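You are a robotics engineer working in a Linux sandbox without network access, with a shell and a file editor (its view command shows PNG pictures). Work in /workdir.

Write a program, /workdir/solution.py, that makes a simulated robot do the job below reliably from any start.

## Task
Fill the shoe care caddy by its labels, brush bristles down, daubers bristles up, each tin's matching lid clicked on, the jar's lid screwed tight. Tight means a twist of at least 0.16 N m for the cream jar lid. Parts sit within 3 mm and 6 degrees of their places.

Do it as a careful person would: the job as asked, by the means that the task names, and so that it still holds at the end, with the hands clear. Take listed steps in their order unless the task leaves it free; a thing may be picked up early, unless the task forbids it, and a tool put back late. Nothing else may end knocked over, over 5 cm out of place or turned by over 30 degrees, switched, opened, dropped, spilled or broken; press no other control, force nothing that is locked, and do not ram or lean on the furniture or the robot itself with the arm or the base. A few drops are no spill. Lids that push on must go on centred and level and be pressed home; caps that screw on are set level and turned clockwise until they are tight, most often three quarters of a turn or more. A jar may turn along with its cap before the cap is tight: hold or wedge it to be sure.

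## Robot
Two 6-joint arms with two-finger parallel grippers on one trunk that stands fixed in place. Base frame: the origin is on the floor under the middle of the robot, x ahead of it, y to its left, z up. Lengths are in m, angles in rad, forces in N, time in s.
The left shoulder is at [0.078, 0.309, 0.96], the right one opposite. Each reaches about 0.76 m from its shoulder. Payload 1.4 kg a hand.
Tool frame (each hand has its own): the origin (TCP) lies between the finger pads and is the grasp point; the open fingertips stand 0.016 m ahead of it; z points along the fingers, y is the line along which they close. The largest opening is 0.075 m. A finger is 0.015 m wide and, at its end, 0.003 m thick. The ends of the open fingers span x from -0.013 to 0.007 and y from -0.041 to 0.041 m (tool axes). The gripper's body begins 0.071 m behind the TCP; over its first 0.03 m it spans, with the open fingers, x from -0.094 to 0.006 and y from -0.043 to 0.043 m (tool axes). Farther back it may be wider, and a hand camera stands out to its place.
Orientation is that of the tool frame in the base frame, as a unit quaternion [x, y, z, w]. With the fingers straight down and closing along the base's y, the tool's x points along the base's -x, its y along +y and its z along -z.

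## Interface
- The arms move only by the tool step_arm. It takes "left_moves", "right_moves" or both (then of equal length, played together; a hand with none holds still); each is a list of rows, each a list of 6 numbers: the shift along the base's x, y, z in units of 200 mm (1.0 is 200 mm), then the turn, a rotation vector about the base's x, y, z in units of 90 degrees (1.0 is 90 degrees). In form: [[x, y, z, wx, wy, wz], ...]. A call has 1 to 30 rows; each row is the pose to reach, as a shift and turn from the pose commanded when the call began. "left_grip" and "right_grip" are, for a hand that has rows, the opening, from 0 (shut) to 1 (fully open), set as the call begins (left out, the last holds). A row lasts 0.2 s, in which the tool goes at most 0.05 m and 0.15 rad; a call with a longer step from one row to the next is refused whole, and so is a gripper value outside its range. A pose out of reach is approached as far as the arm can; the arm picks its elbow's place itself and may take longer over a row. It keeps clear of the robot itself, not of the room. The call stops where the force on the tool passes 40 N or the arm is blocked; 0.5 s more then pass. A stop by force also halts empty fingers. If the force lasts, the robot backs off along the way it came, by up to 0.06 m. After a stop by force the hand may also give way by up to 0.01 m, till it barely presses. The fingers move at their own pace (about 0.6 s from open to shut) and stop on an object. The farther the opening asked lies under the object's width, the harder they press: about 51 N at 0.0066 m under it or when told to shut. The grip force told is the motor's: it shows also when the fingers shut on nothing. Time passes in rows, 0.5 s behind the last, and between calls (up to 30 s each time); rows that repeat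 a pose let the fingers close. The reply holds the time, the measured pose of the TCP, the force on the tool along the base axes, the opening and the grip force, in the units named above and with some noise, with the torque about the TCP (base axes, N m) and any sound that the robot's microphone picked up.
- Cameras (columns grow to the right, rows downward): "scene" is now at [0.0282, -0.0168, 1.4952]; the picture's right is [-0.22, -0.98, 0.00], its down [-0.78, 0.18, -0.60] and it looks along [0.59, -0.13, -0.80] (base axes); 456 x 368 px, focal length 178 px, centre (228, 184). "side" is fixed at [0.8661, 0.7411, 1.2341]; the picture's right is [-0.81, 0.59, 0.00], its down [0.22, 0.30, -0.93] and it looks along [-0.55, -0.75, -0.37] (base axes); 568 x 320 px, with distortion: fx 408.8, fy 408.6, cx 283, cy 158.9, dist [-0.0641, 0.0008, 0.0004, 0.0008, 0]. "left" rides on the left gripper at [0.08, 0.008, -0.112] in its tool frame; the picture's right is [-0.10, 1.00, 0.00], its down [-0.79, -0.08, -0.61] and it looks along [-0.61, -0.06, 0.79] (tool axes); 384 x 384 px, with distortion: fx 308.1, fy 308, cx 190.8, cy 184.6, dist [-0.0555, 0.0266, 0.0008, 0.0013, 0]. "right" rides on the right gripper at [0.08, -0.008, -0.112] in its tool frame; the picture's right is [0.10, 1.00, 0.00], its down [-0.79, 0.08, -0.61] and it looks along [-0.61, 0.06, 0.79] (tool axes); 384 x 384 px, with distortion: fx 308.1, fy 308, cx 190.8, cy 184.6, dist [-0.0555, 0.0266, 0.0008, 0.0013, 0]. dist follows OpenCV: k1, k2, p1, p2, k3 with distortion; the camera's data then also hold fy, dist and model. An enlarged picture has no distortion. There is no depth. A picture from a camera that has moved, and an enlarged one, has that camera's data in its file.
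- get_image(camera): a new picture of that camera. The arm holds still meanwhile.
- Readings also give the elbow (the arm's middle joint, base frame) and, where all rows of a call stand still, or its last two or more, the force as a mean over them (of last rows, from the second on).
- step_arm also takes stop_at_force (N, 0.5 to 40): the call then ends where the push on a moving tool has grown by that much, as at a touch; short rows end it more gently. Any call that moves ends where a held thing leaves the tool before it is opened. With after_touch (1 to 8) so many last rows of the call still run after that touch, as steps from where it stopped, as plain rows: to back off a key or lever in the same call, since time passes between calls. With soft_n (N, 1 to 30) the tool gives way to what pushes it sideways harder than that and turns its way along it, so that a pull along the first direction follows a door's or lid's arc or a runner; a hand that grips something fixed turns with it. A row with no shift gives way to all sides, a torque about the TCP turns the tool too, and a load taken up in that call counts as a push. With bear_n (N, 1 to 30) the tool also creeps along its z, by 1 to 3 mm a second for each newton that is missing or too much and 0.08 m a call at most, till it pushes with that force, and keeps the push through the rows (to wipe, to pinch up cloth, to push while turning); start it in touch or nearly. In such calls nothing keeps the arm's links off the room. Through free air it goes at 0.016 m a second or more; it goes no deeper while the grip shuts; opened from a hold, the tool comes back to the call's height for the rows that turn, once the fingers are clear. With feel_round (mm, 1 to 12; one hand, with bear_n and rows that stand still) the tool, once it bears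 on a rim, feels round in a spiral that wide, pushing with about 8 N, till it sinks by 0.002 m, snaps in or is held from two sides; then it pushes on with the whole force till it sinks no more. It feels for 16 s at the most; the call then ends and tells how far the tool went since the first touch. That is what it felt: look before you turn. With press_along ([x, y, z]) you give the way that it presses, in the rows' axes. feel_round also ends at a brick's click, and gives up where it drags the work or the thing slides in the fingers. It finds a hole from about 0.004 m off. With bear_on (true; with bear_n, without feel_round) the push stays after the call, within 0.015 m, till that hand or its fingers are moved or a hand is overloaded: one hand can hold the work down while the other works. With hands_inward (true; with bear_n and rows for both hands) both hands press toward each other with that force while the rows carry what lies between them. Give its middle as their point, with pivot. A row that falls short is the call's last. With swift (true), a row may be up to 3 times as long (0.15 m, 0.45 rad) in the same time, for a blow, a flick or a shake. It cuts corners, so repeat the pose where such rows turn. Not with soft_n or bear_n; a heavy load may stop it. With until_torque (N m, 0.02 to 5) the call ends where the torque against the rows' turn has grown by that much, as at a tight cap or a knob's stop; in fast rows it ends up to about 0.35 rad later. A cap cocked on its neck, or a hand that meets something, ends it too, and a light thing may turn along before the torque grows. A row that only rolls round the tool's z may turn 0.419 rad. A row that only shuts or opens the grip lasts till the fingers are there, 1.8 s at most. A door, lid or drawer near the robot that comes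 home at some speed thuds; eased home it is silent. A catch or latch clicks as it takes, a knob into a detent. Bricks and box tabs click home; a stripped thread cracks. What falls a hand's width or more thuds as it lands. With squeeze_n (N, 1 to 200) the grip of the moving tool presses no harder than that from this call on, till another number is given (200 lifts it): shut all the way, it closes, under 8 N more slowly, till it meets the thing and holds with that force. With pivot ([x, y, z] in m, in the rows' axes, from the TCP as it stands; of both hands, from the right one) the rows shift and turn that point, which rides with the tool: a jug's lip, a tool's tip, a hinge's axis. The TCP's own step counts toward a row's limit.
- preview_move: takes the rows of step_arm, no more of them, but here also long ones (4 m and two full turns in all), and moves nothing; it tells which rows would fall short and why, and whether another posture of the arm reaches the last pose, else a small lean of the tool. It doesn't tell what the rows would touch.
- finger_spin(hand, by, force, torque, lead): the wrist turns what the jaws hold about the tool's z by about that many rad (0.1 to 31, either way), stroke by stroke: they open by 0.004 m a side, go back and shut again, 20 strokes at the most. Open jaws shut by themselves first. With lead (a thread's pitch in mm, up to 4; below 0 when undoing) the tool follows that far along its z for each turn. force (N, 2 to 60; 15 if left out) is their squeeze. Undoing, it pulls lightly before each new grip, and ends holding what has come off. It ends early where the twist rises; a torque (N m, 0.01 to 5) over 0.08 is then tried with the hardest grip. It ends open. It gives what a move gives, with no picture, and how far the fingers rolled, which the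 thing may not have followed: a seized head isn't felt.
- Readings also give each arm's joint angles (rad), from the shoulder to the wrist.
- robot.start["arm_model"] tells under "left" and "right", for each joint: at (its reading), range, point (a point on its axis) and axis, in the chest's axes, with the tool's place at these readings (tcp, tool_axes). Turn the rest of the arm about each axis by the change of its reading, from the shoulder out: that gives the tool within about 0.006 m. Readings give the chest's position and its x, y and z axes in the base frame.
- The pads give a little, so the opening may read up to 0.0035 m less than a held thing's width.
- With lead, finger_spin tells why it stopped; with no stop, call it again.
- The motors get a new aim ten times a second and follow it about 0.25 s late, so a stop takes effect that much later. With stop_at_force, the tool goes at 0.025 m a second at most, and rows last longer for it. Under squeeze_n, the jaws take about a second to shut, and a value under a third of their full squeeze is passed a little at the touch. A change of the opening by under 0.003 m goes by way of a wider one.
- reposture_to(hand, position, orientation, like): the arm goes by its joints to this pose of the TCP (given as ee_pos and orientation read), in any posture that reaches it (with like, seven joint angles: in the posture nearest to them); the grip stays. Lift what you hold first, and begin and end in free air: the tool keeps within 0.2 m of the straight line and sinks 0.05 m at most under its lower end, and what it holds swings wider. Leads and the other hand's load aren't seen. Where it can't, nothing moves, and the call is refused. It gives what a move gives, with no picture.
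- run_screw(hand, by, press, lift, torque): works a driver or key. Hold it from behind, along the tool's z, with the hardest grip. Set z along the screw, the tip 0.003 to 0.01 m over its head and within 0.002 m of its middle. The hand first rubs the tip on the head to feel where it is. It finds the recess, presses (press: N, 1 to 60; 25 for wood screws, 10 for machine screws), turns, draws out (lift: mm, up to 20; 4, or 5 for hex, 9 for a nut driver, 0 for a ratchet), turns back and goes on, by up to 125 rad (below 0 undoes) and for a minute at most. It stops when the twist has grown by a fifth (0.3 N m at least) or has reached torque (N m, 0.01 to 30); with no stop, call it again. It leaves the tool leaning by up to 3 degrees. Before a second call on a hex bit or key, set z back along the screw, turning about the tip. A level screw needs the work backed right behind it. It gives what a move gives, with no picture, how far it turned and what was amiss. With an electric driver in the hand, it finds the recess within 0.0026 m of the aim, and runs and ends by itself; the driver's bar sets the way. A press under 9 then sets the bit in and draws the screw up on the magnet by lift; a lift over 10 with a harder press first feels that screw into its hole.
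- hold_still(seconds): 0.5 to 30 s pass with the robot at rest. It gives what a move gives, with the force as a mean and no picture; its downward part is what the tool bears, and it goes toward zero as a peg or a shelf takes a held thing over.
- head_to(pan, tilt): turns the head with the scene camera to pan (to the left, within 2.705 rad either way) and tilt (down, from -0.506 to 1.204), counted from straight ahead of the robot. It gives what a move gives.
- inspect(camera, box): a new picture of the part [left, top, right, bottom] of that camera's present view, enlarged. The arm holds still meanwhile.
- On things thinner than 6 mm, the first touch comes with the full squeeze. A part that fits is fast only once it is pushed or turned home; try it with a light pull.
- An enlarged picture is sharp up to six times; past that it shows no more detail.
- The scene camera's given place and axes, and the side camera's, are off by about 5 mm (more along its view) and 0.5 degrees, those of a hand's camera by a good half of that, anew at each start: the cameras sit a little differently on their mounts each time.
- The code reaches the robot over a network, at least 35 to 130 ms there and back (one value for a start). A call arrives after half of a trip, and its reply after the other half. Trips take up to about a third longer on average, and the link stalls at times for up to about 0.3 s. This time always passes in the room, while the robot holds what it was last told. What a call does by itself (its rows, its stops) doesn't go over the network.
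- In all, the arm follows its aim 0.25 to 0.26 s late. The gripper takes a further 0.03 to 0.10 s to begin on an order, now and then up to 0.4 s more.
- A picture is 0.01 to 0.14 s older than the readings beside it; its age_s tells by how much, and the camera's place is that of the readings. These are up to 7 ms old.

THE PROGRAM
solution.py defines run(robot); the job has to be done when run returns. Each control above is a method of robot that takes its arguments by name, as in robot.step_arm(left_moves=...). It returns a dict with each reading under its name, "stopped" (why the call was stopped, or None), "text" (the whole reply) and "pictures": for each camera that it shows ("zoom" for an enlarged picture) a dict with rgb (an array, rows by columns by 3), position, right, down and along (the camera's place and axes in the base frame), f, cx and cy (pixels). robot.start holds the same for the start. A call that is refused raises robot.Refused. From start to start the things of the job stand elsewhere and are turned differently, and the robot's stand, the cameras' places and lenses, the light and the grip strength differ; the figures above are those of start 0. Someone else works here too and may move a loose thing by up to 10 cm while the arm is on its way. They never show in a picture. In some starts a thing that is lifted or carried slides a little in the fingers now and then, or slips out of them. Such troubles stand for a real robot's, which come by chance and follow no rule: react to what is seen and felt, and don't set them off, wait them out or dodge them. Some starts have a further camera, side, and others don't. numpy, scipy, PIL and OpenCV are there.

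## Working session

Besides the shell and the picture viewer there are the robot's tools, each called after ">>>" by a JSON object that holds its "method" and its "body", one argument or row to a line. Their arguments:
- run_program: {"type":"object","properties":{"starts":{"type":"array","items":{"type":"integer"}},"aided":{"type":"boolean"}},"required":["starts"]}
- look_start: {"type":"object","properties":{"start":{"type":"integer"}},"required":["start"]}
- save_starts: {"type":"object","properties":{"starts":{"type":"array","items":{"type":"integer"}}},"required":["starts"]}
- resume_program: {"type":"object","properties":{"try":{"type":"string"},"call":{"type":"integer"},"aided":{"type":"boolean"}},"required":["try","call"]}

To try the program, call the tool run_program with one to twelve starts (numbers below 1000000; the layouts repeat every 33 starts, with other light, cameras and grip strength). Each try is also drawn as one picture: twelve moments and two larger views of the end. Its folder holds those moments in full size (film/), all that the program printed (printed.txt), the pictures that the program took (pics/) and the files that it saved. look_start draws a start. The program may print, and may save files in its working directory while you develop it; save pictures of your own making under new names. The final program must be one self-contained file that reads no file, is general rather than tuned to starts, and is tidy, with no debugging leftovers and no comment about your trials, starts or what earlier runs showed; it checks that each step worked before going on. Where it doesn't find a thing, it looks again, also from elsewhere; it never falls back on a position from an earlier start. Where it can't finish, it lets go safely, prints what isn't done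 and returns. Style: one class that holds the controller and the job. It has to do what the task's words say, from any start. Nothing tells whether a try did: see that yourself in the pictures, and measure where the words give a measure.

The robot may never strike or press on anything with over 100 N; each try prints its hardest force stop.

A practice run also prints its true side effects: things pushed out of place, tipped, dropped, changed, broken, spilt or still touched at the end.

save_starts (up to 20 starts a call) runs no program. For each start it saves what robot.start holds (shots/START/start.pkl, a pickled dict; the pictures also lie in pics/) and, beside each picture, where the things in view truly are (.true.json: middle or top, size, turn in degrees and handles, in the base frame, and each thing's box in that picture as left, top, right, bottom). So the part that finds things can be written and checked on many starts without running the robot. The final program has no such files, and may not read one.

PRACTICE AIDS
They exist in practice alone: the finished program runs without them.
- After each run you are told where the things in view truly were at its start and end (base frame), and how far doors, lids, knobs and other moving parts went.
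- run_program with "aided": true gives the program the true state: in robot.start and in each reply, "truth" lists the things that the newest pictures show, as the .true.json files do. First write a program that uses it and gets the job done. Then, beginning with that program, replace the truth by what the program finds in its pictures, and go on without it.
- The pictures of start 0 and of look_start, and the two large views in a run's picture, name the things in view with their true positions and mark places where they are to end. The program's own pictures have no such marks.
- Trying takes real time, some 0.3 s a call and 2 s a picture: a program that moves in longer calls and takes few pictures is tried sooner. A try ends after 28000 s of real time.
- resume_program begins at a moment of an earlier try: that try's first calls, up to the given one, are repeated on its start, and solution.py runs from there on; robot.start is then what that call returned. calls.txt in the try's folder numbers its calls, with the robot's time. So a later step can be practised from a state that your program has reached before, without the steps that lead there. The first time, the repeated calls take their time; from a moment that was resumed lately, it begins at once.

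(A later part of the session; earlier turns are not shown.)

```bash
cd /workdir && cat src/e_arm.py
```

```text
    # ------------------------------------------------------------ the arms

    def new_arm(self, name, side):
        start = self.robot.start
        stand = pose((0.06, 0.3 * side, 0.96))
        lens = start['pictures'][name]
        right, along = np.array([-0.0975 * side, 0.9952, 0]), np.array([-0.609, -0.0597 * side, 0.791])
        q = np.delete(start[f'{name}_joint angles'], 2)
        return Record(name=name, side=side, stand=stand, q=q, aim=stand @ links(side, q)[-1],
                      lead=np.tile(FRICTION_LEAD, (2, 1)), kick=np.tile(KICK_THRESHOLD, (2, 1)), sag=SAG.copy(),
                      slack=np.zeros(6),
                      error=ERROR_MEAN.copy(), covariance=np.diag(ERROR_SPREAD ** 2), seen_at=q,
                      lens=lens, mount=frame((0.08, 0.0078 * side, -0.1116), right, np.cross(along, right), along),
                      gain=np.ones(3), opening=start[f'{name}_grip_width'], force=np.zeros(3), moment=np.zeros(3),
                      held=None, hold=None, taken=None, drag=np.inf)

    def call(self, control, **arguments):
        """Uses one of the robot's controls and takes in the readings that come back."""
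        self.reply = reply = getattr(self.robot, control)(**arguments)
        self.sounds += str(reply.get('heard') or '')
        for arm in self.arms:
            if f'{arm.name}_ee_pos' in reply:
                q = self.read_motors(arm, reply)
                arm.slack = self.slack_at(arm, q)
                arm.q, arm.opening = q, reply[f'{arm.name}_grip_width']
                arm.force, arm.moment = (np.array(reply[f'{arm.name}_{key}']) for key in ('wrist_force', 'moment'))
        return reply

    @staticmethod
    def read_motors(arm, reply):
        """Motor angles, refined beyond their rounding by the finer reading of the tool's pose."""
        q = np.delete(reply[f'{arm.name}_joint angles'], 2)
        read = pose(reply[f'{arm.name}_ee_pos'], Rotation.from_quat(reply[f'{arm.name}_orientation']).as_rotvec())
        rounding = np.repeat([0.1 * MM, 0.11 * DEG], 3)
        miss = gap(arm.stand @ links(arm.side, q)[-1], read) / rounding
        J = jacobian(arm.side, q, np.eye(4)).T / rounding
        return q + np.linalg.solve(J @ J.T + np.eye(6) / (0.1 * DEG) ** 2, J @ miss)

    @staticmethod
    def slack_at(arm, q):
        """On which side of its play each gear will lie once the motor has gone to q."""
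        return np.clip(arm.slack - (q - arm.q) / PLAY, -1, 1)

    def links_at(self, arm, q, error=None):
        """Where the arm's links truly are at motor angles q."""
        e = arm.error if error is None else error
        angles = q + e[..., :6] + e[..., 6:12] * (q - JOINT_MIDDLE) + e[..., 12:18] * self.slack_at(arm, q)
        stand = self.base @ arm.stand @ pose(e[..., 18:21], e[..., 21:24])
        chain = [stand @ link for link in links(arm.side, angles)]
        chain[-1] = moved(chain[-1], e[..., 24:] * self.nearness(arm, q)[..., None])
        return chain

    @staticmethod
    def nearness(arm, q):
        return np.exp(-norm(q - arm.seen_at) / 0.4)

    def tool_at(self, arm, q=None):
        return self.links_at(arm, arm.q if q is None else q)[-1]

    def motors_for(self, arm, tool):
        """Motor angles that truly bring the tool to these poses; NaN where out of reach."""
        e = arm.error
        stand = inv(self.base @ arm.stand @ pose(e[18:21], e[21:24]))
        rest = np.zeros(6)
        for _ in range(2):
            angles = joints(arm.side, stand @ moved(tool, -rest))
            q = (angles - e[:6] + e[6:12] * JOINT_MIDDLE) / (1 + e[6:12])
            way = q - (arm.q + e[12:18] * arm.slack)
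            q = np.where(abs(way) < 0.02 * DEG, arm.q, q + e[12:18] * np.sign(way))
            rest = e[24:] * np.nan_to_num(self.nearness(arm, q))[..., None]
        return q

    def run_rows(self, aims, **options):
        """Leads each arm's motors through its list of aims, in rows that the robot accepts."""
        count = max(len(q) for _, q in aims)
        poses = []
        for arm, q in aims:
            q = np.clip(np.array(q) - arm.sag, JOINT_LOW - 0.035, JOINT_HIGH + 0.035)
            poses.append([arm.aim, *arm.stand @ links(arm.side, q[np.minimum(np.arange(count), len(q) - 1)])[-1]])
        poses = np.array(poses)
        steps = gap(poses[:, :-1], poses[:, 1:])
        cuts = np.maximum(norm(steps[..., :3]) / 0.046, norm(steps[..., 3:]) / 0.14).max(0).astype(int) + 1
        poses = [np.array([moved(T[k], step[k] * (i + 1) / n) for k, n in enumerate(cuts) for i in range(n)])
                 for T, step in zip(poses, steps)]
        for first in range(0, cuts.sum(), 30):
            rows = {}
            for (arm, _), T in zip(aims, poses):
                chunk = T[first:first + 30]
                rows[f'{arm.name}_moves'] = (gap(arm.aim, chunk) / np.repeat([0.2, np.pi / 2], 3)).tolist()
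                arm.aim = chunk[-1]
            reply = self.call('step_arm', **rows, **options)
            if reply['stopped'] or any('out of reach' in key for key in reply):
                for arm, _ in aims:
                    self.reset_aim(arm)
                return False
        return True

    def reset_aim(self, arm):
        """Commands the pose at which the arm stands, after a call that has left its aim elsewhere."""
        for away in (0.0, 0.005, 0.015, 0.03):
            arm.aim = pose((away, 0, away)) @ arm.stand @ links(arm.side, arm.q)[-1]
            try:
                self.call('reposture_to', hand=arm.name, position=arm.aim[:3, 3].tolist(),
                          orientation=Rotation.from_matrix(arm.aim[:3, :3]).as_quat().tolist(),
                          like=np.insert(arm.q, 2, 0).tolist())
                return
            except self.robot.Refused:
                arm.aim = arm.stand @ links(arm.side, arm.q)[-1]

    def glide(self, arm, path, rest=2, free=True, **options):
        """Follows a path of motor angles, each aim ahead by the joint's friction; learns that in free moves."""
        path, start = np.array(path), arm.q
        steps = np.diff(np.vstack([start, path]), axis=0)
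        heading = np.sign(steps) * (abs(steps).sum(0) > 0.03 * DEG)
        aims = path + heading * np.where(heading > 0, arm.lead[1], arm.lead[0]) * burden(path)
        done = self.run_rows([(arm, [*aims, *[aims[-1]] * rest, path[-1]])], **options)
        if done and free and rest:
            for j in np.nonzero(abs(steps[-3:].sum(0)) > 0.4 * DEG)[0]:
                way = int(heading[-1, j] > 0)
                short = heading[-1, j] * (path[-1, j] - arm.q[j]) / burden(arm.q)[j]
                arm.lead[way, j] = np.clip(arm.lead[way, j] + 0.3 * short, 0.3 * FRICTION_LEAD[j], 2 * FRICTION_LEAD[j])
        return done

    def kick(self, arm, step):
        """Moves the motors by small steps, with a kick too brief for them to stick and slip."""
        start, way, each = arm.q, (step > 0).astype(int), np.arange(6)
        size = arm.kick[way, each] * burden(start) + abs(step) / KICK_SHARE / (1 + abs(step) / (3 * DEG))
        if not self.run_rows([(arm, [start + np.sign(step) * size, start + step])]):
            return False
        gone = arm.q - start
        short = np.clip((abs(step) - np.sign(step) * gone) / KICK_SHARE, -0.7 * DEG, 0.7 * DEG)
        short += 0.1 * DEG * (abs(gone) < 0.04 * DEG) * (step != 0)
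        arm.kick[way, each] = np.clip(arm.kick[way, each] + 0.3 * short / burden(start), 0.5 * KICK_THRESHOLD,
                                      1.6 * KICK_THRESHOLD)
        slipped = gone * (step == 0) * (abs(gone) > 0.12 * DEG)
        arm.sag = np.clip(arm.sag + 0.8 * slipped - 0.12 * np.sign(step) * short, -FRICTION_LEAD, 1.5 * FRICTION_LEAD)
        return True

    def straight(self, arm, goal, pace=0.012):
        """Motor angles along a straight line to the tool pose, as far as the arm can follow it."""
        start = self.tool_at(arm)
        step = gap(start, goal)
        count = int(max(norm(step[:3]) / pace, norm(step[3:]) / (5 * pace))) + 1
        path = self.motors_for(arm, moved(start, step * np.arange(1, count + 1)[:, None] / count))
        reached = np.logical_and.accumulate(joint_room(path) > -0.03)
        return path[reached] if reached[0] else arm.q[None]

    def settle(self, arm, goal, tolerance, hold=pose(NIP), along=Z, tries=10):
        """Brings a frame on the tool to a nearby pose in free air; tells the miss in units of the tolerance.

        The tolerance (mm, degrees) is sideways of the direction along, in height, in tilt and in yaw.
        """
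        side, height, tilt, yaw = tolerance
        weights = np.eye(6)
        weights[:2, 2] = -along[:2] / along[2]
        weights /= np.array([side * MM, side * MM, height * MM, tilt * DEG, tilt * DEG, yaw * DEG])[:, None]
        axes = np.kron(np.eye(2), self.base[:3, :3])
        free, learnt = True, (arm.kick.copy(), arm.sag.copy())
        for attempt in range(tries + 1):
            miss = weights @ gap(self.tool_at(arm) @ hold, goal)
            worst = max(norm(miss[:2]), abs(miss[2]), norm(miss[3:5]) / 1.3, abs(miss[5]))
            if worst < 1 or attempt == tries or not free:
                if worst > 2:
                    arm.kick, arm.sag = learnt
                return worst
            J = weights @ axes @ jacobian(arm.side, arm.q, hold)
            levers, chosen = norm(J.T), J * JOINT_CHOICES[:, None]
            steps = np.linalg.solve(chosen.swapaxes(1, 2) @ chosen + np.diag((0.1 * levers) ** 2 + 1e-3),
                                    (miss @ chosen)[..., None])[..., 0]
            scatter = (KICK_SCATTER * JOINT_CHOICES + 0.1 * abs(steps)) * levers
            step = steps[np.argmin(norm(miss - steps @ J.T) ** 2 + (0.3 + 0.1 * attempt) * norm(scatter) ** 2)]
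            if abs(step).max() > 1.3 * DEG:
                free = self.glide(arm, self.straight(arm, goal @ inv(hold)))
            else:
                free = self.kick(arm, step + (step != 0) * arm.error[12:18] * (np.sign(step) + arm.slack))

    def bear(self, arm, poses, force, **options):
        """Leads the held part through poses at which it is in touch, while it presses down with a force."""
        path = self.motors_for(arm, poses @ inv(arm.hold))
        push = np.array([-force * jacobian(arm.side, q, arm.hold)[2] for q in path]) / STIFFNESS
        heading = np.sign(np.diff(np.vstack([arm.q, path]), axis=0)) * (abs(path[-1] - arm.q) > 0.3 * DEG)
        aims = path + push + heading * arm.lead.mean(0) * burden(path)
        return self.run_rows([(arm, [*aims, aims[-1], aims[-1]])], **options)

    def grip(self, arm, opening, rows=3, **options):
        self.call('step_arm', **{f'{arm.name}_moves': [[0] * 6] * rows,
                                 f'{arm.name}_grip': float(np.clip(opening / FULL_OPENING, 0, 1))}, **options)

    def parked(self, arm):
        """Motor angles with the hand beside the robot, out of the head camera's view of the table."""
        return joints(arm.side, pose((0.11, 0.23 * arm.side, 0.04), 1.1 * arm.side * Z) @ FINGERS_DOWN)

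    # ------------------------------------------------------------ the hand cameras

    def gripper_mask(self, arm, view):
        """Marks the pixels that the fingers (1) and the gripper's body (2) cover."""
        seen_from_tool = Record(**{**vars(view), 'camera': arm.mount})
        finger = np.array(FINGER_OUTLINE + [(-66, 0, -70), (7, 0, -70), (7, 25, -70)]) * MM + arm.opening / 2 * Y
        body = np.array([(8, y, z) for y in (-80, 80) for z in (-54, -100)]) * MM
        mask = np.zeros(view.image.shape[:2], np.uint8)
        for value, corners in ((1, finger), (1, finger * (1, -1, 1)), (2, body)):
            pixels = np.clip(self.project(seen_from_tool, corners), -4000, 4000).round().astype(np.int32)
            cv2.fillConvexPoly(mask, cv2.convexHull(pixels), value)
        return cv2.dilate(mask, np.ones((5, 5))).astype(np.float32)

    def hand_view(self, arm, around=None):
        """A picture through the hand camera, whole or enlarged round some points."""
        plain = self.view_of(arm.lens, self.tool_at(arm) @ arm.mount)
        pixels = np.array([(0, 0), plain.image.shape[1::-1]]) if around is None else self.project(plain, around)
        picture = self.zoom(arm.name, arm.lens, pixels, most=3.0)
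        view = self.view_of(picture, self.tool_at(arm) @ arm.mount)
        view.hand = Record(mask=self.gripper_mask(arm, view), tool=self.tool_at(arm), opening=arm.opening)
        self.balance(view, arm.gain)
        arm.gain = view.gain
        return view

    def fit_mount(self, arm, views):
        """Finds the hand camera's true place on the gripper from the outlines of the fingers."""
        sides = []
        for side in (-1, 1):
            corners = (np.array(FINGER_OUTLINE) + arm.opening / MM / 2 * Y) * (1, side, 1)
            sides += [contour(corners[:3], ('black', 'any'), False, 2.5, side * X),
                      contour(corners[2:], ('black', 'any'), False, 2.5, -Y)]
            sides[-1].outward = np.cross(sides[-1].tangents, Y)
            sides[-2].outward = np.tile(side * Y, (len(sides[-2].points), 1))
        edges = joined(sides)
        views = [Record(**{**vars(view), 'camera': arm.mount}) for view in views]
        fit = self.align(views, lambda _, motion: carried(motion, edges), arm.mount,
                         np.diag([2 * MM, 2 * MM, 4 * MM] + [0.3 * DEG] * 3))
        if fit.support > 0.2:
            arm.mount = inv(fit.motion) @ arm.mount
        return fit

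    def calibrate(self, arm, view):
        """Learns the arm's errors from where its camera sees the caddy and the board."""
        fade = np.r_[np.ones(24), [self.nearness(arm, arm.q)] * 6]
        arm.error, arm.seen_at = arm.error * fade, arm.q
        arm.covariance = arm.covariance * np.outer(fade, fade) + np.diag((1 - fade ** 2) * ERROR_SPREAD ** 2)

        def linearised(error):
            tools = self.links_at(arm, arm.q, error + np.vstack([np.zeros(30), 1e-5 * np.eye(30)]))[-1]
            J = gap(tools[0], tools[1:]).T / 1e-5
            noise = np.diag(np.repeat([0.15 * MM, 0.05 * DEG], 3) ** 2)
            return tools[0], J, J @ arm.covariance @ J.T + noise

        tool, J, covariance = linearised(arm.error)
        view.camera, view.hand.tool = tool @ arm.mount, tool
        axes, spread = pose(tool[:3, 3]), np.linalg.cholesky(covariance)
        if np.trace(covariance[:3, :3]) < (7 * MM) ** 2:
            fit = self.fit_landmarks(view, axes, spread)
        else:
            tries = axes @ pose(*np.split(self.random.normal(size=(30000, 6)) @ spread.T, 2, 1)) @ inv(axes)
            near = np.diag([3 * MM, 3 * MM, 8 * MM] + [1.5 * DEG] * 3)
            fit = max((self.fit_landmarks(view, axes, near, guess)
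                       for guess in tries[np.argsort(-self.label_contrast(view, tries))[:6]]),
                      key=lambda fit: fit.support * fit.count)
        if fit.support < 0.3 or fit.count < 15:
            return fit
        seen, error = inv(fit.motion) @ tool, arm.error
        for _ in range(3):
            tool, J, covariance = linearised(error)
            gain = arm.covariance @ J.T @ np.linalg.inv(covariance)
            error = arm.error + gain @ (gap(tool, seen) + J @ (error - arm.error))
        arm.error = error
        arm.covariance = arm.covariance - gain @ (covariance - fit.covariance) @ gain.T
        view.camera, view.hand.tool = seen @ arm.mount, seen
        return fit
```

```bash
cd /workdir && cat src/f_plan.py
```

```text
    # ------------------------------------------------------------ planning

    def clearance(self, arm, q, opening, without=(), load=None):
        """The least room round the arm at each row of motor angles; load is (shape, pose in the tool)."""
        _, elbow, wrist, _, tool = self.links_at(arm, q)
        spread = np.broadcast_to(opening, len(q))[:, None, None] / 2 * Y
        fingers = FINGER_BALLS[:, :3] + spread
        groups = [(tool, fingers, FINGER_BALLS), (tool, fingers * (1, -1, 1), FINGER_BALLS),
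                  (tool, BODY_BALLS[:, :3], BODY_BALLS), (wrist, WRIST_BALLS[:, :3], WRIST_BALLS),
                  (elbow, FOREARM_BALLS[:, :3], FOREARM_BALLS)]
        if load:
            skin = apply(load[1], load[0].hull[::len(load[0].hull) // 60 + 1])
            groups.append((tool, skin, np.zeros((len(skin), 4))))
        centres = np.concatenate([apply(T, points) for T, points, _ in groups], 1)
        radii = np.concatenate([balls[:, 3] for _, _, balls in groups])
        low, high = (centres - radii[:, None]).min(1) - 0.02, (centres + radii[:, None]).max(1) + 0.02
        room = np.minimum((box_distance(apply(inv(self.base), centres), TRUNK) - radii).min(1), 0.02)
        for box in np.vstack([GROUND, KEEP_OUT]):
            near = (room > -GRAZE) & (low < box[1::2]).all(1) & (high > box[::2]).all(1)
            room[near] = np.minimum(room[near], (box_distance(centres[near], [box]) - radii).min(1))
        for shape, T in self.solids(*without):
            hull = apply(T, shape.hull)
            near = (room > -GRAZE) & (low < hull.max(0)).all(1) & (high > hull.min(0)).all(1)
            margin = radii + 0.005 * (middle(shape, T)[2] - hull[:, 2].min() > 3 * shape.half.min())
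            room[near] = np.minimum(room[near], (shape_distance(shape, T, centres[near]) - margin).min(1))
        return room

    @staticmethod
    def backed(tool, shape, T):
        """Tool poses drawn back from a grasp, within the fingers' plane, till the tips clear the solid."""
        closing = tool[..., :3, 1]
        way = unit(Z - closing[..., 2:] * closing - tool[..., :3, 2])
        top = (apply(T, shape.hull[::3]) * way[..., None, :]).sum(-1).max(-1)
        nip = (apply(tool, NIP[None])[..., 0, :] * way).sum(-1)
        return pose(way * np.clip(top - nip + 0.016, 0.035, 0.06)[..., None]) @ tool

    def grasp_costs(self, arm, part, grasps, poses, gape, lift, wanted=True):
        """What each grasp costs at each of the part's poses; infinite where it collides or is out of reach."""
        tools = poses[..., None, :, :] @ grasps.tools
        index = np.nonzero((tools[..., 2, 2] < 0.1) & (abs(tools[..., 2, 1]) < 0.45) & wanted)
        tool = tools[index]
        opening = np.minimum(grasps.widths[index[-1]] + np.broadcast_to(gape, len(poses))[index[0]], FULL_OPENING)
        q = self.motors_for(arm, tool)
        room, spare = np.full(len(q), 0.02), joint_room(q)
        shut = grasps.widths[index[-1]] - 0.005
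        for stage, width in ((tool, opening), (tool, shut), (raised(tool, lift), opening),
                             (self.backed(tool, part.shape, poses[index[:-1]]), opening)):
            alive = np.nonzero((room > -GRAZE) & (spare > -0.015))[0]
            there = q[alive] if stage is tool else self.motors_for(arm, stage[alive])
            spare[alive] = np.minimum(spare[alive], joint_room(there))
            there, alive = there[spare[alive] > -0.015], alive[spare[alive] > -0.015]
            room[alive] = np.minimum(room[alive], self.clearance(arm, there, width[alive], (part, part.on)))
        cost = (0.5 * (1 + tool[:, 2, 2]) + 3 * abs(tool[:, 2, 1]) + 0.04 * q[:, 5] ** 2
                + 0.3 * (q[:, 4] - np.pi / 2) ** 2 + 6 * np.maximum(q[:, 0] - 0.9, 0)
                + 0.8 * np.exp(-np.maximum(room, -GRAZE) / 0.0015) + 0.8 * np.exp(-np.maximum(spare, 0) / 0.07)
                + 200 * np.maximum(-spare, 0))
        costs = np.full(tools.shape[:-2], np.inf)
        costs[index] = np.where((room > -GRAZE) & (spare > -0.015), cost, np.inf)
        return costs

    def home_costs(self, arm, part, grasps):
        """Grasp costs at the part's seats; a cap's hold for a whole stroke, with the wrist over the fingertips."""
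        lever = abs(grasps.tools[:, 2, 0] + 0.24) * (part.kind == 'cap')
        costs = self.grasp_costs(arm, part, grasps, self.seats(part), 0.006, part.depth + 0.016, lever < 0.5)
        if part.kind == 'cap':
            costs = np.max([np.roll(costs, k, 0) for k in range(round(STROKE / (15 * DEG)) + 1)], 0)
        return costs + 12 * lever ** 2

    @staticmethod
    def seat_of(part):
        """Where the part belongs: in its slot, or on the part that it closes."""
        return part.seat if part.on is None else part.on.seat @ pose((part.on.shape.height - part.depth) * Z)

    def seats(self, part):
        """The poses in which the part may go to its place; the brush may lean, which lengthens the arm's reach."""
        leans, _ = leanings((4, 7, 10) if part.kind == 'brush' else (), X, 5 * MM)
        return (self.seat_of(part) @ symmetries(part.shape)[:, None] @ leans).reshape(-1, 4, 4)

    def seated(self, part, leeway=1.0):
        """Whether the part lies at its place."""
        if part.pose is None:
            return False
        miss = gap(self.seat_of(part) @ symmetries(part.shape), part.pose)
        yaw = 0 if part.shape.round else abs(miss[:, 5]).min()
        worst = max(norm(miss[0, :2]) / 0.0025, abs(miss[0, 2]) / 0.0028, max(slope(part.pose), yaw) / (5 * DEG))
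        return bool(worst < leeway)

    def rest_stations(self, part, lying):
        """Free places where the part can be put down for a new grasp."""
        shape = part.shape
        if part.kind == 'dauber':
            poses = np.array([pose((x * MM, y * MM, 0)) for x, y in STANDS])
        else:
            spots = [(-127, y) for y in range(-240, 241, 60)] + [(-60, 270), (-60, -230), (-100, 320), (-100, -310),
                                                                 (20, -220), (20, 290)]
            turns = np.concatenate([turns[::2] for turns in resting_turns(shape)[:1 + lying]])
            poses = (pose(np.pad(spots, ((0, 0), (0, 1))) * MM)[:, None] @ turns).reshape(-1, 4, 4)
            poses = raised(poses, -apply(poses, shape.hull)[..., 2].min(1))
        hull = apply(poses, shape.hull)
        free = np.ones(len(poses), bool) if part.kind == 'dauber' else box_distance(hull, FIXTURES).min(1) > 3 * MM
        for other, T in self.solids(part):
            free &= shape_distance(other, T, hull).min(1) > 0.012
        return poses[free]

    @staticmethod
    def drops(part, stations):
        """Poses in which the part may be let go at each station, level or a little tipped; and their costs."""
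        tips, angles = leanings(() if part.kind == 'dauber' else (10, 18) if part.on else (12,), Y, 0)
        poses = np.concatenate([stations @ tip for tip in tips], 1)
        return raised(poses, -apply(poses, part.shape.hull)[..., 2].min(-1)), np.repeat(3 * angles, stations.shape[1])

    def plan(self, part):
        """The first move of the cheapest way to bring the part home, directly or by putting it down on the way."""
        same, seats, grasps = symmetries(part.shape), self.seats(part), part.grasps
        homes = np.array([self.home_costs(arm, part, grasps) for arm in self.arms])
        home = homes.min(1) + part.penalty
        if part.on is not None and self.seated(part, 2):
            a, g = np.unravel_index(np.argmin(home + grasps.costs), home.shape)
            seat = seats[homes[a, :, g].argmin()]
            return self.move(part, home[a, g], a, g, seat, np.eye(4), 0.012, seat, True)

        axis, height = X, 0.7 * part.shape.height
        if part.kind == 'block':
            axis, height = np.eye(3)[abs(part.pose[2, :3]).argmax()], part.shape.height / 2
        leans, angles = leanings(ASKEW.get(part.kind, ()), axis, height)
        starts, angles = (part.pose @ same[:, None] @ leans).reshape(-1, 4, 4), np.tile(angles, len(same))
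        gapes = 0.016 + 0.025 * angles
        takes = np.array([self.grasp_costs(arm, part, grasps, starts, gapes, part.lift) for arm in self.arms])
        takes += 4 * angles[:, None]
        take = takes.min(1) + grasps.costs + part.penalty

        def first_move(onward, goal, is_home):
            a, s, g = np.unravel_index(np.argmin(take[:, None] + onward), onward.shape)
            k = takes[a, :, g].argmin()
            return self.move(part, take[a, g] + onward[a, s, g], a, g, part.pose @ same[k // len(leans)],
                             leans[k % len(leans)], gapes[k], goal(a, s, g), is_home)

        best = first_move(homes, lambda a, s, g: seats[s], True)
        if best and best.cost < 2.2 or not (np.isfinite(take).any() and np.isfinite(home).any()):
            return best
        for lying in (False, True):
            stations = self.rest_stations(part, lying and part.kind in ('block', 'jar'))[:, None] @ same
            if not len(stations):
                continue
            drops, tipping = self.drops(part, stations)
            drop, again = (np.array([self.grasp_costs(arm, part, grasps, poses, 0.014, part.lift, np.isfinite(c) | lying)
                                     for arm, c in zip(self.arms, costs)])
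                           for poses, costs in ((drops, take), (stations, home)))
            drop += tipping[:, None]
            onward = home
            for _ in range(3):
                via = drop.min(2) + (again.min(2) + grasps.costs + onward[:, None]).min((0, 2))[:, None] + 1.0
                onward = np.minimum(home, via.min(1))
            relay = first_move(via, lambda a, s, g: drops[s, drop[a, s, :, g].argmin()], False)
            if best or relay:
                return min(filter(None, (best, relay)), key=lambda move: move.cost)

    def move(self, part, cost, a, g, start, lean, gape, goal, home):
        """One carrying of a part: by which arm and grasp, from where and how far askew, to where."""
        if np.isfinite(cost):
            width = part.grasps.widths[g]
            return Record(part=part, cost=cost, arm=self.arms[a], index=a, grasp=part.grasps.tools[g], width=width,
                          opening=min(width + gape, FULL_OPENING), start=start, lean=lean, goal=goal, home=home)

    def lifted(self, arm, q, height):
        """Motor angles with the tool at least this high, drawn in or out as far as the arm's reach asks."""
        tool = self.tool_at(arm, q)
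        rise = height - tool[2, 3]
        if rise < 0.004:
            return q
        outward = unit((tool[:3, 3] - (self.base @ arm.stand)[:3, 3]) * (1, 1, 0))
        shifts = rise * (Z + np.array([0, -0.25, 0.25, -0.5, 0.5, -1, 1])[:, None] * outward)
        options = self.motors_for(arm, pose(shifts) @ tool)
        options = options[joint_room(options) > 0]
        return options[0] if len(options) else np.clip(q - [0, rise / 0.4, 0, 0, 0, 0], JOINT_LOW, JOINT_HIGH)

    def route(self, arm, goal, opening, without=()):
        """A clear path of motor angles to the goal, as low as may be; None if there is none."""
        load = (arm.held.shape, arm.hold) if arm.held else None
        without = (*without, arm.held)
        ways = [[arm.q, goal]]
        for height in (0.06, 0.085, 0.11, 0.14, 0.17, 0.21):
            ways.append([arm.q, self.lifted(arm, arm.q, height), self.lifted(arm, goal, height), goal])
        for way in ways[3:] * 10:
            via = np.clip((way[1] + way[2]) / 2 + self.random.normal(size=6) * 0.25, JOINT_LOW, JOINT_HIGH)
            ways.append([*way[:2], via, *way[2:]])
        best = (-0.003, None)
        for way in ways:
            legs = [np.linspace(a, b, int(max(abs(b - a) / [0.05, 0.05, 0.06, 0.08, 0.08, 0.11])) + 2)[1:]
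                    for a, b in zip(way, way[1:]) if a is not b]
            path = np.vstack([arm.q, *legs])
            fine = np.insert(path, np.arange(1, len(path)), (path[1:] + path[:-1]) / 2, axis=0)
            room = self.clearance(arm, fine, opening, without, load)
            gone = np.r_[0, np.cumsum(norm(np.diff(self.tool_at(arm, fine)[:, :3, 3], axis=0)))]
            needed = np.minimum(0.014, np.minimum(room[0] + 0.2 * gone, room[-1] + 0.2 * (gone[-1] - gone)) - MM)
            spare = (room - needed).min()
            if spare > best[0]:
                best = (spare, legs)
            if spare >= 0:
                break
        return best[1]

    def travel(self, arm, goal, opening=None, without=()):
        """Moves the arm to motor angles by a clear route, after parking the other one."""
        for other in self.arms:
            if other is not arm and norm(other.q - self.parked(other)) > 0.15:
                self.follow(other, self.parked(other))
        return self.follow(arm, goal, opening, without)

    def follow(self, arm, goal, opening=None, without=()):
        if goal is arm.q or not joint_room(goal) > -0.03:
            return goal is arm.q
        legs = self.route(arm, goal, max(opening or 0, arm.opening), without)
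        if legs is None:
            return False
        options = {} if opening is None else {f'{arm.name}_grip': min(opening / FULL_OPENING, 1.0)}
        if len(legs) > 1 and not self.glide(arm, np.vstack([[*leg, leg[-1]] for leg in legs[:-1]]), rest=0, **options):
            return False
        return self.glide(arm, np.linspace(arm.q, goal, len(legs[-1]) + 1)[1:], rest=2, **options)
```

```bash
cd /workdir && cat src/g_job.py; cat dev/debug.py; cat rs.sh lg.sh
```

```text
    # ------------------------------------------------------------ handling

    def face(self, arm, spot, height, pitch=0, roll=0):
        """Brings the hand to some height, with its camera on the spot or as near to that as the arm reaches."""
        stand = (self.base @ arm.stand)[:3, 3]
        heading = np.arctan2(spot[1] - stand[1], spot[0] - stand[0])
        turn = spin(Z, heading + roll * DEG) @ spin(Y, pitch * DEG) @ FINGERS_DOWN
        sight = turn[:3, :3] @ (Z - 0.4 * X)
        aims = np.linspace(spot, stand * (1, 1, 0), 30)
        options = self.motors_for(arm, pose(aims + sight * height / sight[2]) @ turn)
        options = options[joint_room(options) > 0.1]
        options = options[self.clearance(arm, options, FULL_OPENING) > 0.018]
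        return len(options) > 0 and self.travel(arm, options[0], FULL_OPENING)

    def calibrate_arm(self, arm):
        """Shows the caddy to the hand camera from a few sides to learn the arm's errors and the camera's mount."""
        mounted = False
        for height, pitch, roll in ((0.17, 0, 0), (0.13, -10, 45), (0.13, 10, -45), (0.10, -25, 0)):
            if self.face(arm, np.array([-0.03, 0.05 * arm.side, 0]), height, pitch, roll):
                view = self.hand_view(arm)
                mounted = mounted or self.fit_mount(arm, [view]).support > 0.2
                self.calibrate(arm, view)

    def look(self, arm):
        """A picture through the hand camera that also refines the arm's calibration."""
        if arm.held:
            arm.held.pose = self.tool_at(arm) @ arm.hold
        view = self.hand_view(arm)
        self.calibrate(arm, view)
        return view

    def withdraw(self, arm, part):
        self.glide(arm, self.straight(arm, self.backed(self.tool_at(arm), part.shape, part.pose), 0.008))

    def found_as_planned(self, move):
        """Looks at the part from close by; tells whether it lies as the move expects."""
        part = move.part
        fit = self.located(self.look(move.arm), part, move.start, 4, self.solids(part))
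        if fit.merit < 1.0 - 0.2 * part.doubts:
            part.pose = None
            part.doubts += 1
            return False
        part.pose = fit.pose
        change = gap(move.start, fit.pose)
        return norm(change[:3]) < 0.015 and norm(change[3:]) < 14 * DEG

    def pick(self, move):
        """Grasps the part from just above it; tells whether the hand holds it."""
        arm, part = move.arm, move.part
        tool = part.pose @ move.lean @ move.grasp
        self.settle(arm, self.backed(tool, part.shape, part.pose) @ pose(NIP), (3, 8, 4, 4))
        self.glide(arm, self.straight(arm, raised(tool, 2 * MM)))
        if self.settle(arm, tool @ pose(NIP), (1.2, 1.2, 1.5, 1.5)) < 3:
            self.grip(arm, 0, rows=6)
            if move.width - 0.013 < arm.opening < move.width + 0.004:
                hold = inv(self.tool_at(arm)) @ part.pose
                across = Y - hold[1, 2] * hold[:3, 2] if part.shape.round else hold[:3, :3] @ move.grasp[:3, 1]
                hold = pose(NIP, np.cross(across, Y)) @ pose(-NIP) @ hold
                arm.held, arm.hold = part, pose(-middle(part.shape, hold)[1] * Y) @ hold
                arm.taken = arm.hold
                return True
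            self.grip(arm, move.opening)
        self.withdraw(arm, part)
        return False

    def holding(self, arm):
        """Tells whether the fingers still hold their part, and notes it as lost if they do not."""
        if arm.held:
            self.call('hold_still', seconds=0.6)
            if arm.opening < 2 * arm.held.shape.half.min() - 0.014:
                arm.held.pose, arm.held = None, None
        return arm.held is not None

    def look_at_hold(self, arm):
        """Measures how the part lies in the fingers: as it was taken, unless the picture shows that it slid."""
        part = arm.held
        view = self.look(arm)
        tool = view.hand.tool
        pitch = 0.25 if part.shape.height < 0.02 else 1.2
        fit, slid = (self.fit_shape([view], part.shape, tool @ arm.taken, sigma, tool @ pose(NIP), self.solids(part))
                     for sigma in ((1.5, 1, 1.5, 0.4, pitch, 1), (6, 1, 6, 0.6, 7, 1.5)))
        if slid.support > fit.support + 0.08:
            fit, arm.taken = slid, inv(tool) @ slid.pose
        arm.hold, part.pose = inv(tool) @ fit.pose, fit.pose
        return fit

    def as_held(self, arm, goal):
        """The goal for the held part, turned about its axis as the part is now."""
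        return turned_like(arm.held.shape, goal, self.tool_at(arm) @ arm.hold)

    def height_over(self, arm, goal):
        return (self.tool_at(arm) @ arm.hold)[2, 3] - goal[2, 3]

    def rise(self, arm, height):
        self.glide(arm, self.straight(arm, raised(self.tool_at(arm), height)), rest=1)

    def lower(self, arm, goal, beyond):
        """Lowers the held part to a little beyond the goal; tells how far above it the part has stopped."""
        tool = raised(self.as_held(arm, goal), -beyond) @ inv(arm.hold)
        self.glide(arm, self.straight(arm, tool, 0.005), free=False)
        return self.height_over(arm, goal)

    def enter(self, arm, mouth):
        """Lines the held part up by sight over the mouth of a hole and swings it in by the shoulder alone."""
        swing = self.base[:3, :3] @ jacobian(arm.side, arm.q, arm.hold)[:3, 1]
        along = swing / swing[2]
        tolerance = (0.45, 2.8, 1.5, 20 if arm.held.shape.round else 0.025 / arm.held.shape.half[0])
        for _ in range(4):
            hover = pose(4.5 * MM * along) @ self.as_held(arm, mouth)
            self.settle(arm, hover, tolerance, arm.hold, along)
            if not self.holding(arm):
                return False
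            self.look_at_hold(arm)
            if self.settle(arm, hover, tolerance, arm.hold, along, tries=0) < 1.6:
                break
        if self.settle(arm, hover, tolerance, arm.hold, along) > 5:
            return False
        stroke = np.eye(6)[1] * (self.height_over(arm, mouth) + 6 * MM) / -swing[2]
        self.glide(arm, arm.q + np.linspace(0, 1, 4)[1:, None] * stroke, free=False)
        return self.height_over(arm, mouth) < -1.5 * MM

    def put(self, arm, goals, costs, first, depth):
        """Sets the held part down at one of the goals, so deep in a hole; costs(grasps) rates them for a grasp."""
        goal, offsets = first, [0, 1.8, -1.8, 0, 3.4, -3.4]
        for _ in range(6):
            rated = costs(Record(tools=inv(arm.hold)[None], widths=np.array([arm.opening])))[:, 0]
            if not np.isfinite(rated).any():
                break
            if goal is None or rated[goal] > rated.min() + 1.5:
                goal = rated.argmin()
            above = self.motors_for(arm, raised(goals[goal], depth + 0.016) @ inv(arm.hold))
            arrived = self.travel(arm, above)
            if not self.holding(arm):
                break
            before = arm.hold
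            self.look_at_hold(arm)
            if not arrived or norm(gap(before, arm.hold) / np.repeat([5 * MM, 5 * DEG], 3)) > 1:
                continue
            if not depth:
                self.settle(arm, raised(goals[goal], 0.006), (2, 3, 1.5, 3), arm.hold)
            sight = unit((arm.held.pose[:3, 3] - (self.tool_at(arm) @ arm.mount)[:3, 3]) * (1, 1, 0))
            if not depth or self.enter(arm, pose(offsets.pop(0) * MM * sight + depth * Z) @ goals[goal]):
                short = self.lower(arm, goals[goal], 6 * MM)
                if self.holding(arm) and (short < 0.4 * depth or not depth):
                    return goals[goal]
            if not self.holding(arm):
                break
            self.rise(arm, depth + 0.012 - self.height_over(arm, goals[goal]))
        return None

    def put_down(self, arm, goals, tipping=0.0):
        """Sets the held part down for a new grasp, at the best of these poses."""
        part = arm.held
        return self.put(arm, goals, lambda grasps: self.grasp_costs(arm, part, grasps, goals, 0.01, part.lift)
                        + np.reshape(tipping, (-1, 1)), None, 0.025 if part.kind == 'dauber' else 0.0)

    def release(self, arm):
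        """Takes the load off the arm, opens the fingers as far as there is room and draws them clear of the part."""
        part = arm.held
        self.run_rows([(arm, [arm.q] * 2)])
        openings = arm.opening + np.array([0.015, 0.011, 0.007])
        room = self.clearance(arm, np.tile(arm.q, (3, 1)), openings, (part, part.on))
        part.pose, arm.held = self.tool_at(arm) @ arm.hold, None
        self.grip(arm, openings[np.argmax(room > 0)] if room.max() > 0 else openings[-1])
        self.withdraw(arm, part)

    def press(self, arm, seat, force, turns=(0,)):
        """Bears down on the held lid, centred and level, while it turns clockwise through these angles."""
        return self.bear(arm, raised(seat, self.height_over(arm, seat)) @ spin(Z, -np.array(turns)), force)

    def click_on(self, arm, seat):
        """Presses the held lid home; tells whether it has clicked."""
        for force in (10, 16, 22, 28):
            self.press(arm, self.as_held(arm, seat), force)
            if 'snap' in self.sounds and force > 10:
                return True
        return False

    def regrip(self, arm, seat):
        """Lets go of the cap, turns the hand back to where a stroke begins, and grasps the cap again."""
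        self.run_rows([(arm, [arm.q] * 2)])
        width, start = arm.opening, raised(seat, self.height_over(arm, seat))
        self.grip(arm, width + 0.022)
        self.glide(arm, self.motors_for(arm, start @ spin(Z, np.linspace(-STROKE, 0, 21)[1:]) @ inv(arm.hold)))
        self.settle(arm, start, (0.6, 0.8, 0.8, 4), arm.hold)
        self.grip(arm, 0, rows=6)
        return abs(arm.opening - width) < 0.003

    def screw_on(self, arm, seat):
        """Turns the held cap in strokes, pressing the jar fast in its pocket; tells whether the twist shows it tight."""
        force, twists = 8.0, []
        for stroke in range(7):
            if stroke and not self.regrip(arm, seat):
                return False
            for force in (14, 24) if stroke else ():
                self.press(arm, seat, force)
            for turns in np.linspace(0, STROKE, 31)[1:].reshape(-1, 3):
                if stroke:
                    force = np.clip(force + 0.6 * (JAR_PRESS - arm.force[2]), 20, 1.5 * JAR_PRESS)
                self.press(arm, seat, force, turns)
                twists.append(arm.moment[2])
                if stroke and len(twists) > 2 and np.median(twists[-3:]) - arm.drag > TIGHT_TWIST:
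                    return True
            if not stroke:
                arm.drag = min(arm.drag, np.median(twists))
        return False

    # ------------------------------------------------------------ the job

    def park(self):
        """Takes both hands aside; high over the table while it is not known where every part lies."""
        for arm in self.arms:
            if norm(arm.q - self.parked(arm)) > 0.15:
                if any(part.pose is None for part in self.parts):
                    self.follow(arm, self.lifted(arm, arm.q, 0.12))
                self.follow(arm, self.parked(arm))

    def next_move(self):
        """The next move: for the first part that is free to go and easy to move, else for the easiest."""
        moves = []
        for part in sorted(self.parts, key=lambda part: part.failures // 2):
            if part.done or part.pose is None or part.moves >= 10 or not (part.on is None or part.on.done):
                continue
            body = apply(self.seat_of(part), part.shape.skin.points)
            if all(shape_distance(shape, T, body).min() > -2 * MM for shape, T in self.solids(part, part.on)):
                move = self.plan(part)
                if move and (move.cost < 4 or part.kind == 'block'):
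                    return move
                moves += [move] if move else []
        return min(moves, key=lambda move: move.cost, default=None)

    def carry(self, move):
        """Takes the held part to the move's goal, and closes the tin or jar with it; tells whether that worked."""
        arm, part, goal = move.arm, move.part, move.goal
        self.sounds = ''
        if move.start is not goal:
            self.rise(arm, part.lift)
            if not move.home:
                return self.put_down(arm, goal[None]) is not None
            seats = self.seats(part)
            goal = self.put(arm, seats, lambda grasps: self.home_costs(arm, part, grasps),
                            norm(gap(seats, goal)).argmin(), part.depth)
            if goal is None:
                return False
        if part.on is None:
            return True
        closed = (self.click_on if part.kind == 'lid' else self.screw_on)(arm, goal)
        self.release(arm)
        return closed

    def set_aside(self, arm, start):
        """Puts the held part down at a free place, or where it came from."""
        part = arm.held
        goals, tipping = self.drops(part, self.rest_stations(part, False)[:, None] @ symmetries(part.shape))
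        if not len(goals) or self.put_down(arm, goals.reshape(-1, 4, 4), np.tile(tipping, len(goals))) is None:
            if self.holding(arm):
                self.put_down(arm, start[None])

    def perform(self, move):
        """Makes one move, checks by sight where it has left the part, and shuns the grasp if it has failed."""
        arm, part = move.arm, move.part
        part.moves += 1
        tool = move.start @ move.lean @ move.grasp
        worked = self.travel(arm, self.motors_for(arm, self.backed(tool, part.shape, move.start)), move.opening)
        if worked and not self.found_as_planned(move):
            return
        if worked and self.pick(move):
            start = part.pose
            worked = self.carry(move)
            if not worked and self.holding(arm):
                self.set_aside(arm, start)
            if self.holding(arm):
                self.release(arm)
            if part.pose is not None:
                fit = self.located(self.look(arm), part, part.pose, 3, self.solids(part))
                part.pose = fit.pose if fit.merit > 0.6 else None
            part.done = worked and move.home and self.seated(part)
            worked = part.done if move.home else worked
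        else:
            worked = False
        if part.done:
            part.pose = self.seat_of(part)
        if not worked:
            part.failures += 1
            part.penalty[move.index] += 0.7 * (norm(gap(part.grasps.tools, move.grasp)[:, 3:]) < 12 * DEG)

    def work(self):
        """Does the whole job and prints what is not done."""
        for arm in self.arms:
            self.glide(arm, np.linspace(arm.q, self.parked(arm), 16)[1:])
        if not self.find_caddy():
            print('Not done: the caddy was not found.')
            return
        self.survey()
        for arm in self.arms:
            self.calibrate_arm(arm)
        searches = 0
        while True:
            move = self.next_move()
            if move:
                self.perform(move)
            elif searches < 3 and any(part.pose is None for part in self.parts):
                searches += 1
                self.search()
                continue
            else:
                break
            self.survey()
        self.park()
        left = [part.name for part in self.parts if not part.done]
        print(f'Not done: {", ".join(left)}.' if left else 'The caddy is filled and all lids are on.')


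def run(robot):
    CaddyJob(robot).work()
"""Development wrapper: logs to files, keeps pictures with overlays, checkpoints for resume_program."""
from dbg import *
import os, traceback
def f6(g): return '[%s | %s]'%(' '.join('%.1f'%(v/MM) for v in g[:3]),' '.join('%.1f'%(v/DEG) for v in g[3:]))
def where(T): return '(%s t%.1f)'%(' '.join('%.1f'%(v/MM) for v in T[:3,3]),slope(T)/DEG)
class Debug(CaddyJob):
    def __init__(self,robot):
        super().__init__(robot); self.n=0; self.nv=0; self.fresh(robot)
    def fresh(self,robot):
        self.robot=robot; self.t0=time.time(); self.start_no=int(os.getcwd().split('start')[-1].split('_')[0]) if 'start' in os.getcwd() else getattr(self,'start_no',0)
        os.makedirs('views',exist_ok=True)
    def log(self,*a):
        with open('log.txt','a') as f: print('%4d %6.1f'%(self.n,self.reply.get('clock',0) or 0),*a,file=f)
    def save(self,name=None):
        d={k:v for k,v in vars(self).items() if k!='robot'}; d['reply']={k:v for k,v in self.reply.items() if k!='pictures'}
        pickle.dump(d,open('state%d.pkl'%self.n,'wb')); self.log('CHECKPOINT',self.n,name or '')
    @classmethod
    def load(cls,robot,run,n):
        J=cls.__new__(cls); vars(J).update(pickle.load(open(glob.glob(f'/workdir/runs/{run}/state{n}.pkl')[0],'rb'))); J.fresh(robot)
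        new=all_parts()
        for a in J.arms:
            if not hasattr(a,'sag'): a.sag=SAG.copy()
            if not hasattr(a,'kick'): a.kick=np.tile(KICK_THRESHOLD,(2,1)); a.lead=np.tile(FRICTION_LEAD,(2,1))
        for p,q in zip(J.parts,new):
            for k,v in vars(q).items():
                if k in ('shape','grasps','seat','depth') or not hasattr(p,k): setattr(p,k,v)
        return J
    def call(self,control,**kw):
        last=self.reply
        r=super().call(control,**kw); self.n+=1
        if 'clock' not in r: r['clock']=last.get('clock')
        odd=[k for k in r if not k.startswith(('left_','right_','chest','head')) and k not in ('clock','stopped','text','pictures','truth','taken') and 'joints allow' not in k and 'of its own' not in k]
        if r.get('stopped') or odd: self.log('  CALL',control,{k:v for k,v in kw.items() if 'moves' not in k},'STOP',r.get('stopped'),{k:r[k] for k in odd})
        if r.get('truth'): self.truth={**getattr(self,'truth',{}),**{t['name']:t for t in (r['truth']['things'] if isinstance(r['truth'],dict) else r['truth'])}}
        return r
    def true_middle(self,p):
        t=getattr(self,'truth',{}).get(NAMES[p.name])
        return None if t is None else (np.array(t['centre'])-caddy_xy(self.start_no),t['tilt'],t['yaw'])
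    def truth_gap(self,p):
        t=self.true_middle(p)
        return '' if t is None or p.pose is None else 'true %s t%s y%s est-true %s'%((t[0]/MM).round(),t[1],t[2],((middle(p.shape,p.pose)-t[0])/MM).round(1))
    def keep(self,view,tag=''):
        self.nv+=1; v=Record(**{**vars(view),'image':view.image.round().astype(np.uint8)})
        pickle.dump(dict(view=v,tag=tag,n=self.n,poses={p.name:p.pose for p in self.parts},truth=getattr(self,'truth',None),held=[a.held and a.held.name for a in self.arms]),open('views/%03d.pkl'%self.nv,'wb'))
        return self.nv
    def calibrate(self,arm,view):
        before=self.tool_at(arm); fit=super().calibrate(arm,view)
        self.log(' cal',arm.name,'v%d'%self.keep(view),'sup %.2f n %d'%(fit.support,fit.count),'jump',f6(gap(before,self.tool_at(arm))),'sd',f6(np.sqrt(np.diag(fit.covariance))))
        return fit
    def settle(self,arm,goal,*a,**k):
        n=self.n; ok=super().settle(arm,goal,*a,**k)
        hold=a[1] if len(a)>1 else pose(NIP)
        if self.n>n or k.get('tries')==0: self.log(' settle %.1f'%ok,'in',self.n-n,'miss',f6(gap(goal,self.tool_at(arm)@hold)))
        return ok
    def follow(self,arm,goal,*a,**k):
        ok=super().follow(arm,goal,*a,**k)
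        self.log(' follow',arm.name,ok,'dq',((arm.q-goal)/DEG).round(1)); return ok
    def located(self,view,part,T,sigma,others=()):
        fit=super().located(view,part,T,sigma,others)
        if view.hand: self.log(' located',part.name,'merit %.2f sup %.2f n %d'%(fit.merit,fit.support,fit.count),f6(gap(T,fit.pose)),where(fit.pose))
        return fit
    def look_at_hold(self,arm,*a,**k):
        h=arm.hold; fit=super().look_at_hold(arm,*a,**k)
        self.log(' hold',arm.held.name,'sup %.2f n %d'%(fit.support,fit.count),'change',f6(gap(h,arm.hold)),where(arm.held.pose),self.truth_gap(arm.held)); return fit
    def grip(self,arm,opening,*a,**k):
        super().grip(arm,opening,*a,**k); self.log(' grip %.1f -> %.1f'%(opening/MM,arm.opening/MM),self.reply[arm.name+'_grip_force'])
    def plan(self,part):
        t=time.time(); m=super().plan(part); self.log('PLAN',part.name,descr(self,part,m),'%.1fs'%(time.time()-t)); return m
    def lower(self,arm,goal,*a,**k):
        h=super().lower(arm,goal,*a,**k); self.log(' lower stopped %.1f above'%(h/MM),where(self.tool_at(arm)@arm.hold),'F',arm.force,arm.moment); return h
    def photos(self,arm,p,tag):
        c=middle(p.shape,p.pose); stand=(self.base@arm.stand)[:3,3]; head=np.arctan2(c[1]-stand[1],c[0]-stand[0])
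        for roll,pitch,d in ((0,-37,.14),(0,0,.12),(80,10,.12),(-80,10,.12),(0,25,.12),(-70,-15,.13)):
            R=spin(Z,head+roll*DEG)@spin(Y,pitch*DEG)@FINGERS_DOWN
            cam=R@arm.mount; sight=unit(cam[:3,2]-.22*cam[:3,1])
            for dd in (d+.06,d+.09,d+.12):
                tool=pose(c-sight*dd-cam[:3,3])@R; q=self.motors_for(arm,tool)
                if joint_room(q)>.03 and self.clearance(arm,q[None],FULL_OPENING)[0]>.012: break
            else: continue
            if not self.travel(arm,q,FULL_OPENING): continue
            self.call('hold_still',seconds=1.0)
            v=self.look(arm); z=self.hand_view(arm,apply(pose(c),np.array([[a,b,e] for a in(-1,1) for b in(-1,1) for e in(-1,1)])*max(p.shape.half.max(),p.shape.height/2)*.9))
            z.camera=v.camera; self.log('photo',tag,self.keep(z,'photo '+tag))
    def kick(self,arm,step):
        q=arm.q; ok=super().kick(arm,step)
        with open('kicks.txt','a') as f: print(self.n,arm.name[0],' '.join('J%d %.2f/%.2f'%(j+1,step[j]/DEG,(arm.q-q)[j]/DEG) for j in range(6) if step[j] or abs(arm.q-q)[j]>.08*DEG),'sag',arm.sag[1:4]/DEG,file=f)
        return ok
    def enter(self,arm,mouth):
        ok=super().enter(arm,mouth); self.log(' enter',ok,f6(gap(mouth,self.tool_at(arm)@arm.hold)),'F',arm.force); return ok
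    def overview(self):
        v=super().overview(); self.lastover=self.keep(v,'overview'); return v
    def find_parts(self,view,wanted):
        t=time.time(); old={p.name:p.pose for p in wanted}; found=[]; sg=self.sightings
        def rec(*a): r=sg(*a); found.extend(r); return r
        self.sightings=rec; super().find_parts(view,wanted); del self.sightings
        for p in wanted:
            m=[f.merit for f in found if f.pose is p.pose]; tm=self.true_middle(p)
            e=None if p.pose is None or tm is None else (middle(p.shape,p.pose)-tm[0])/MM
            bad=p.pose is None or (e is not None and (norm(e)>3.5 or abs(slope(p.pose)/DEG-tm[1])>6))
            self.log(' FOUND!' if bad else ' found','v%d'%self.nv,p.name,'none (%.2f)'%max([f.merit for f in found if f.part is p]+[0]) if p.pose is None else 'm %.2f %s'%(m[0],where(p.pose)),self.truth_gap(p))
    def perform(self,move):
        p=move.part; self.save('MOVE %s %s'%(p.name,descr(self,p,move))); f=p.failures; n=self.n
        super().perform(move)
        self.log('RESULT',p.name,descr(self,p,move),'DONE' if p.done else 'FAILED' if p.failures>f else 'lost' if p.pose is None else 'moved','calls',self.n-n,'' if p.pose is None else where(p.pose),self.truth_gap(p))
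    def pick(self,move):
        ok=super().pick(move); self.log(' pick',ok); return ok
    def holding(self,arm):
        p=arm.held; ok=super().holding(arm)
        if p and not ok: self.log(' DROPPED',p.name,where(self.tool_at(arm)))
        return ok
    def press(self,arm,seat,force,turns=(0,)):
        ok=super().press(arm,seat,force,turns)
        self.log(' press ask %.0f a%.0f'%(force,turns[-1]/DEG),'F',arm.force,'Mz',arm.moment[2],f6(gap(seat@spin(Z,-turns[-1]),self.tool_at(arm)@arm.hold))); return ok
    def screw_on(self,arm,seat):
        def rel():
            self.call('inspect',camera='scene',box=[0,0,456,368]); T=getattr(self,'truth',None)
            return T and T['shoe cream jar']['yaw']-T['cream jar lid']['yaw']
        a=rel(); ok=super().screw_on(arm,seat); b=rel()
        self.log('SCREW',ok,'drag',arm.drag,'rel',a is not None and (b-a-200)%360+200); return ok
    def go(self):
        try: self.work()
        except Exception: self.log('CRASH',traceback.format_exc()); print('CRASH')
        self.log('END real %.0f s'%(time.time()-self.t0),'cpu %.0f'%time.process_time(),'undone',[p.name for p in self.parts if not p.done])
#!/bin/bash
for n in "$@"; do for d in $(ls -d runs/${n}*); do echo "== $d"; grep -E -e 'RESULT.*(FAILED|lost)' -e 'FOUND!' -e DROPPED -e CRASH -e Error -e SCREW -e 'END real' -e 'STOP [^N]' -e 'heard' -e 'out of reach' $d/log.txt | grep -v "'snap'" | cut -c1-190; done; done
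#!/bin/bash
# lg.sh RUN from to
awk -v a=${2:-0} -v b=${3:-99999} '$1>=a && $1<=b' runs/$1*/log.txt | grep -v -e follow -e CHECKP ${4:+-e "$4"} | sed -E 's/ sd \[.*//; s/^ *([0-9]+) +[0-9.]+ +/\1 /' | cut -c1-165
```

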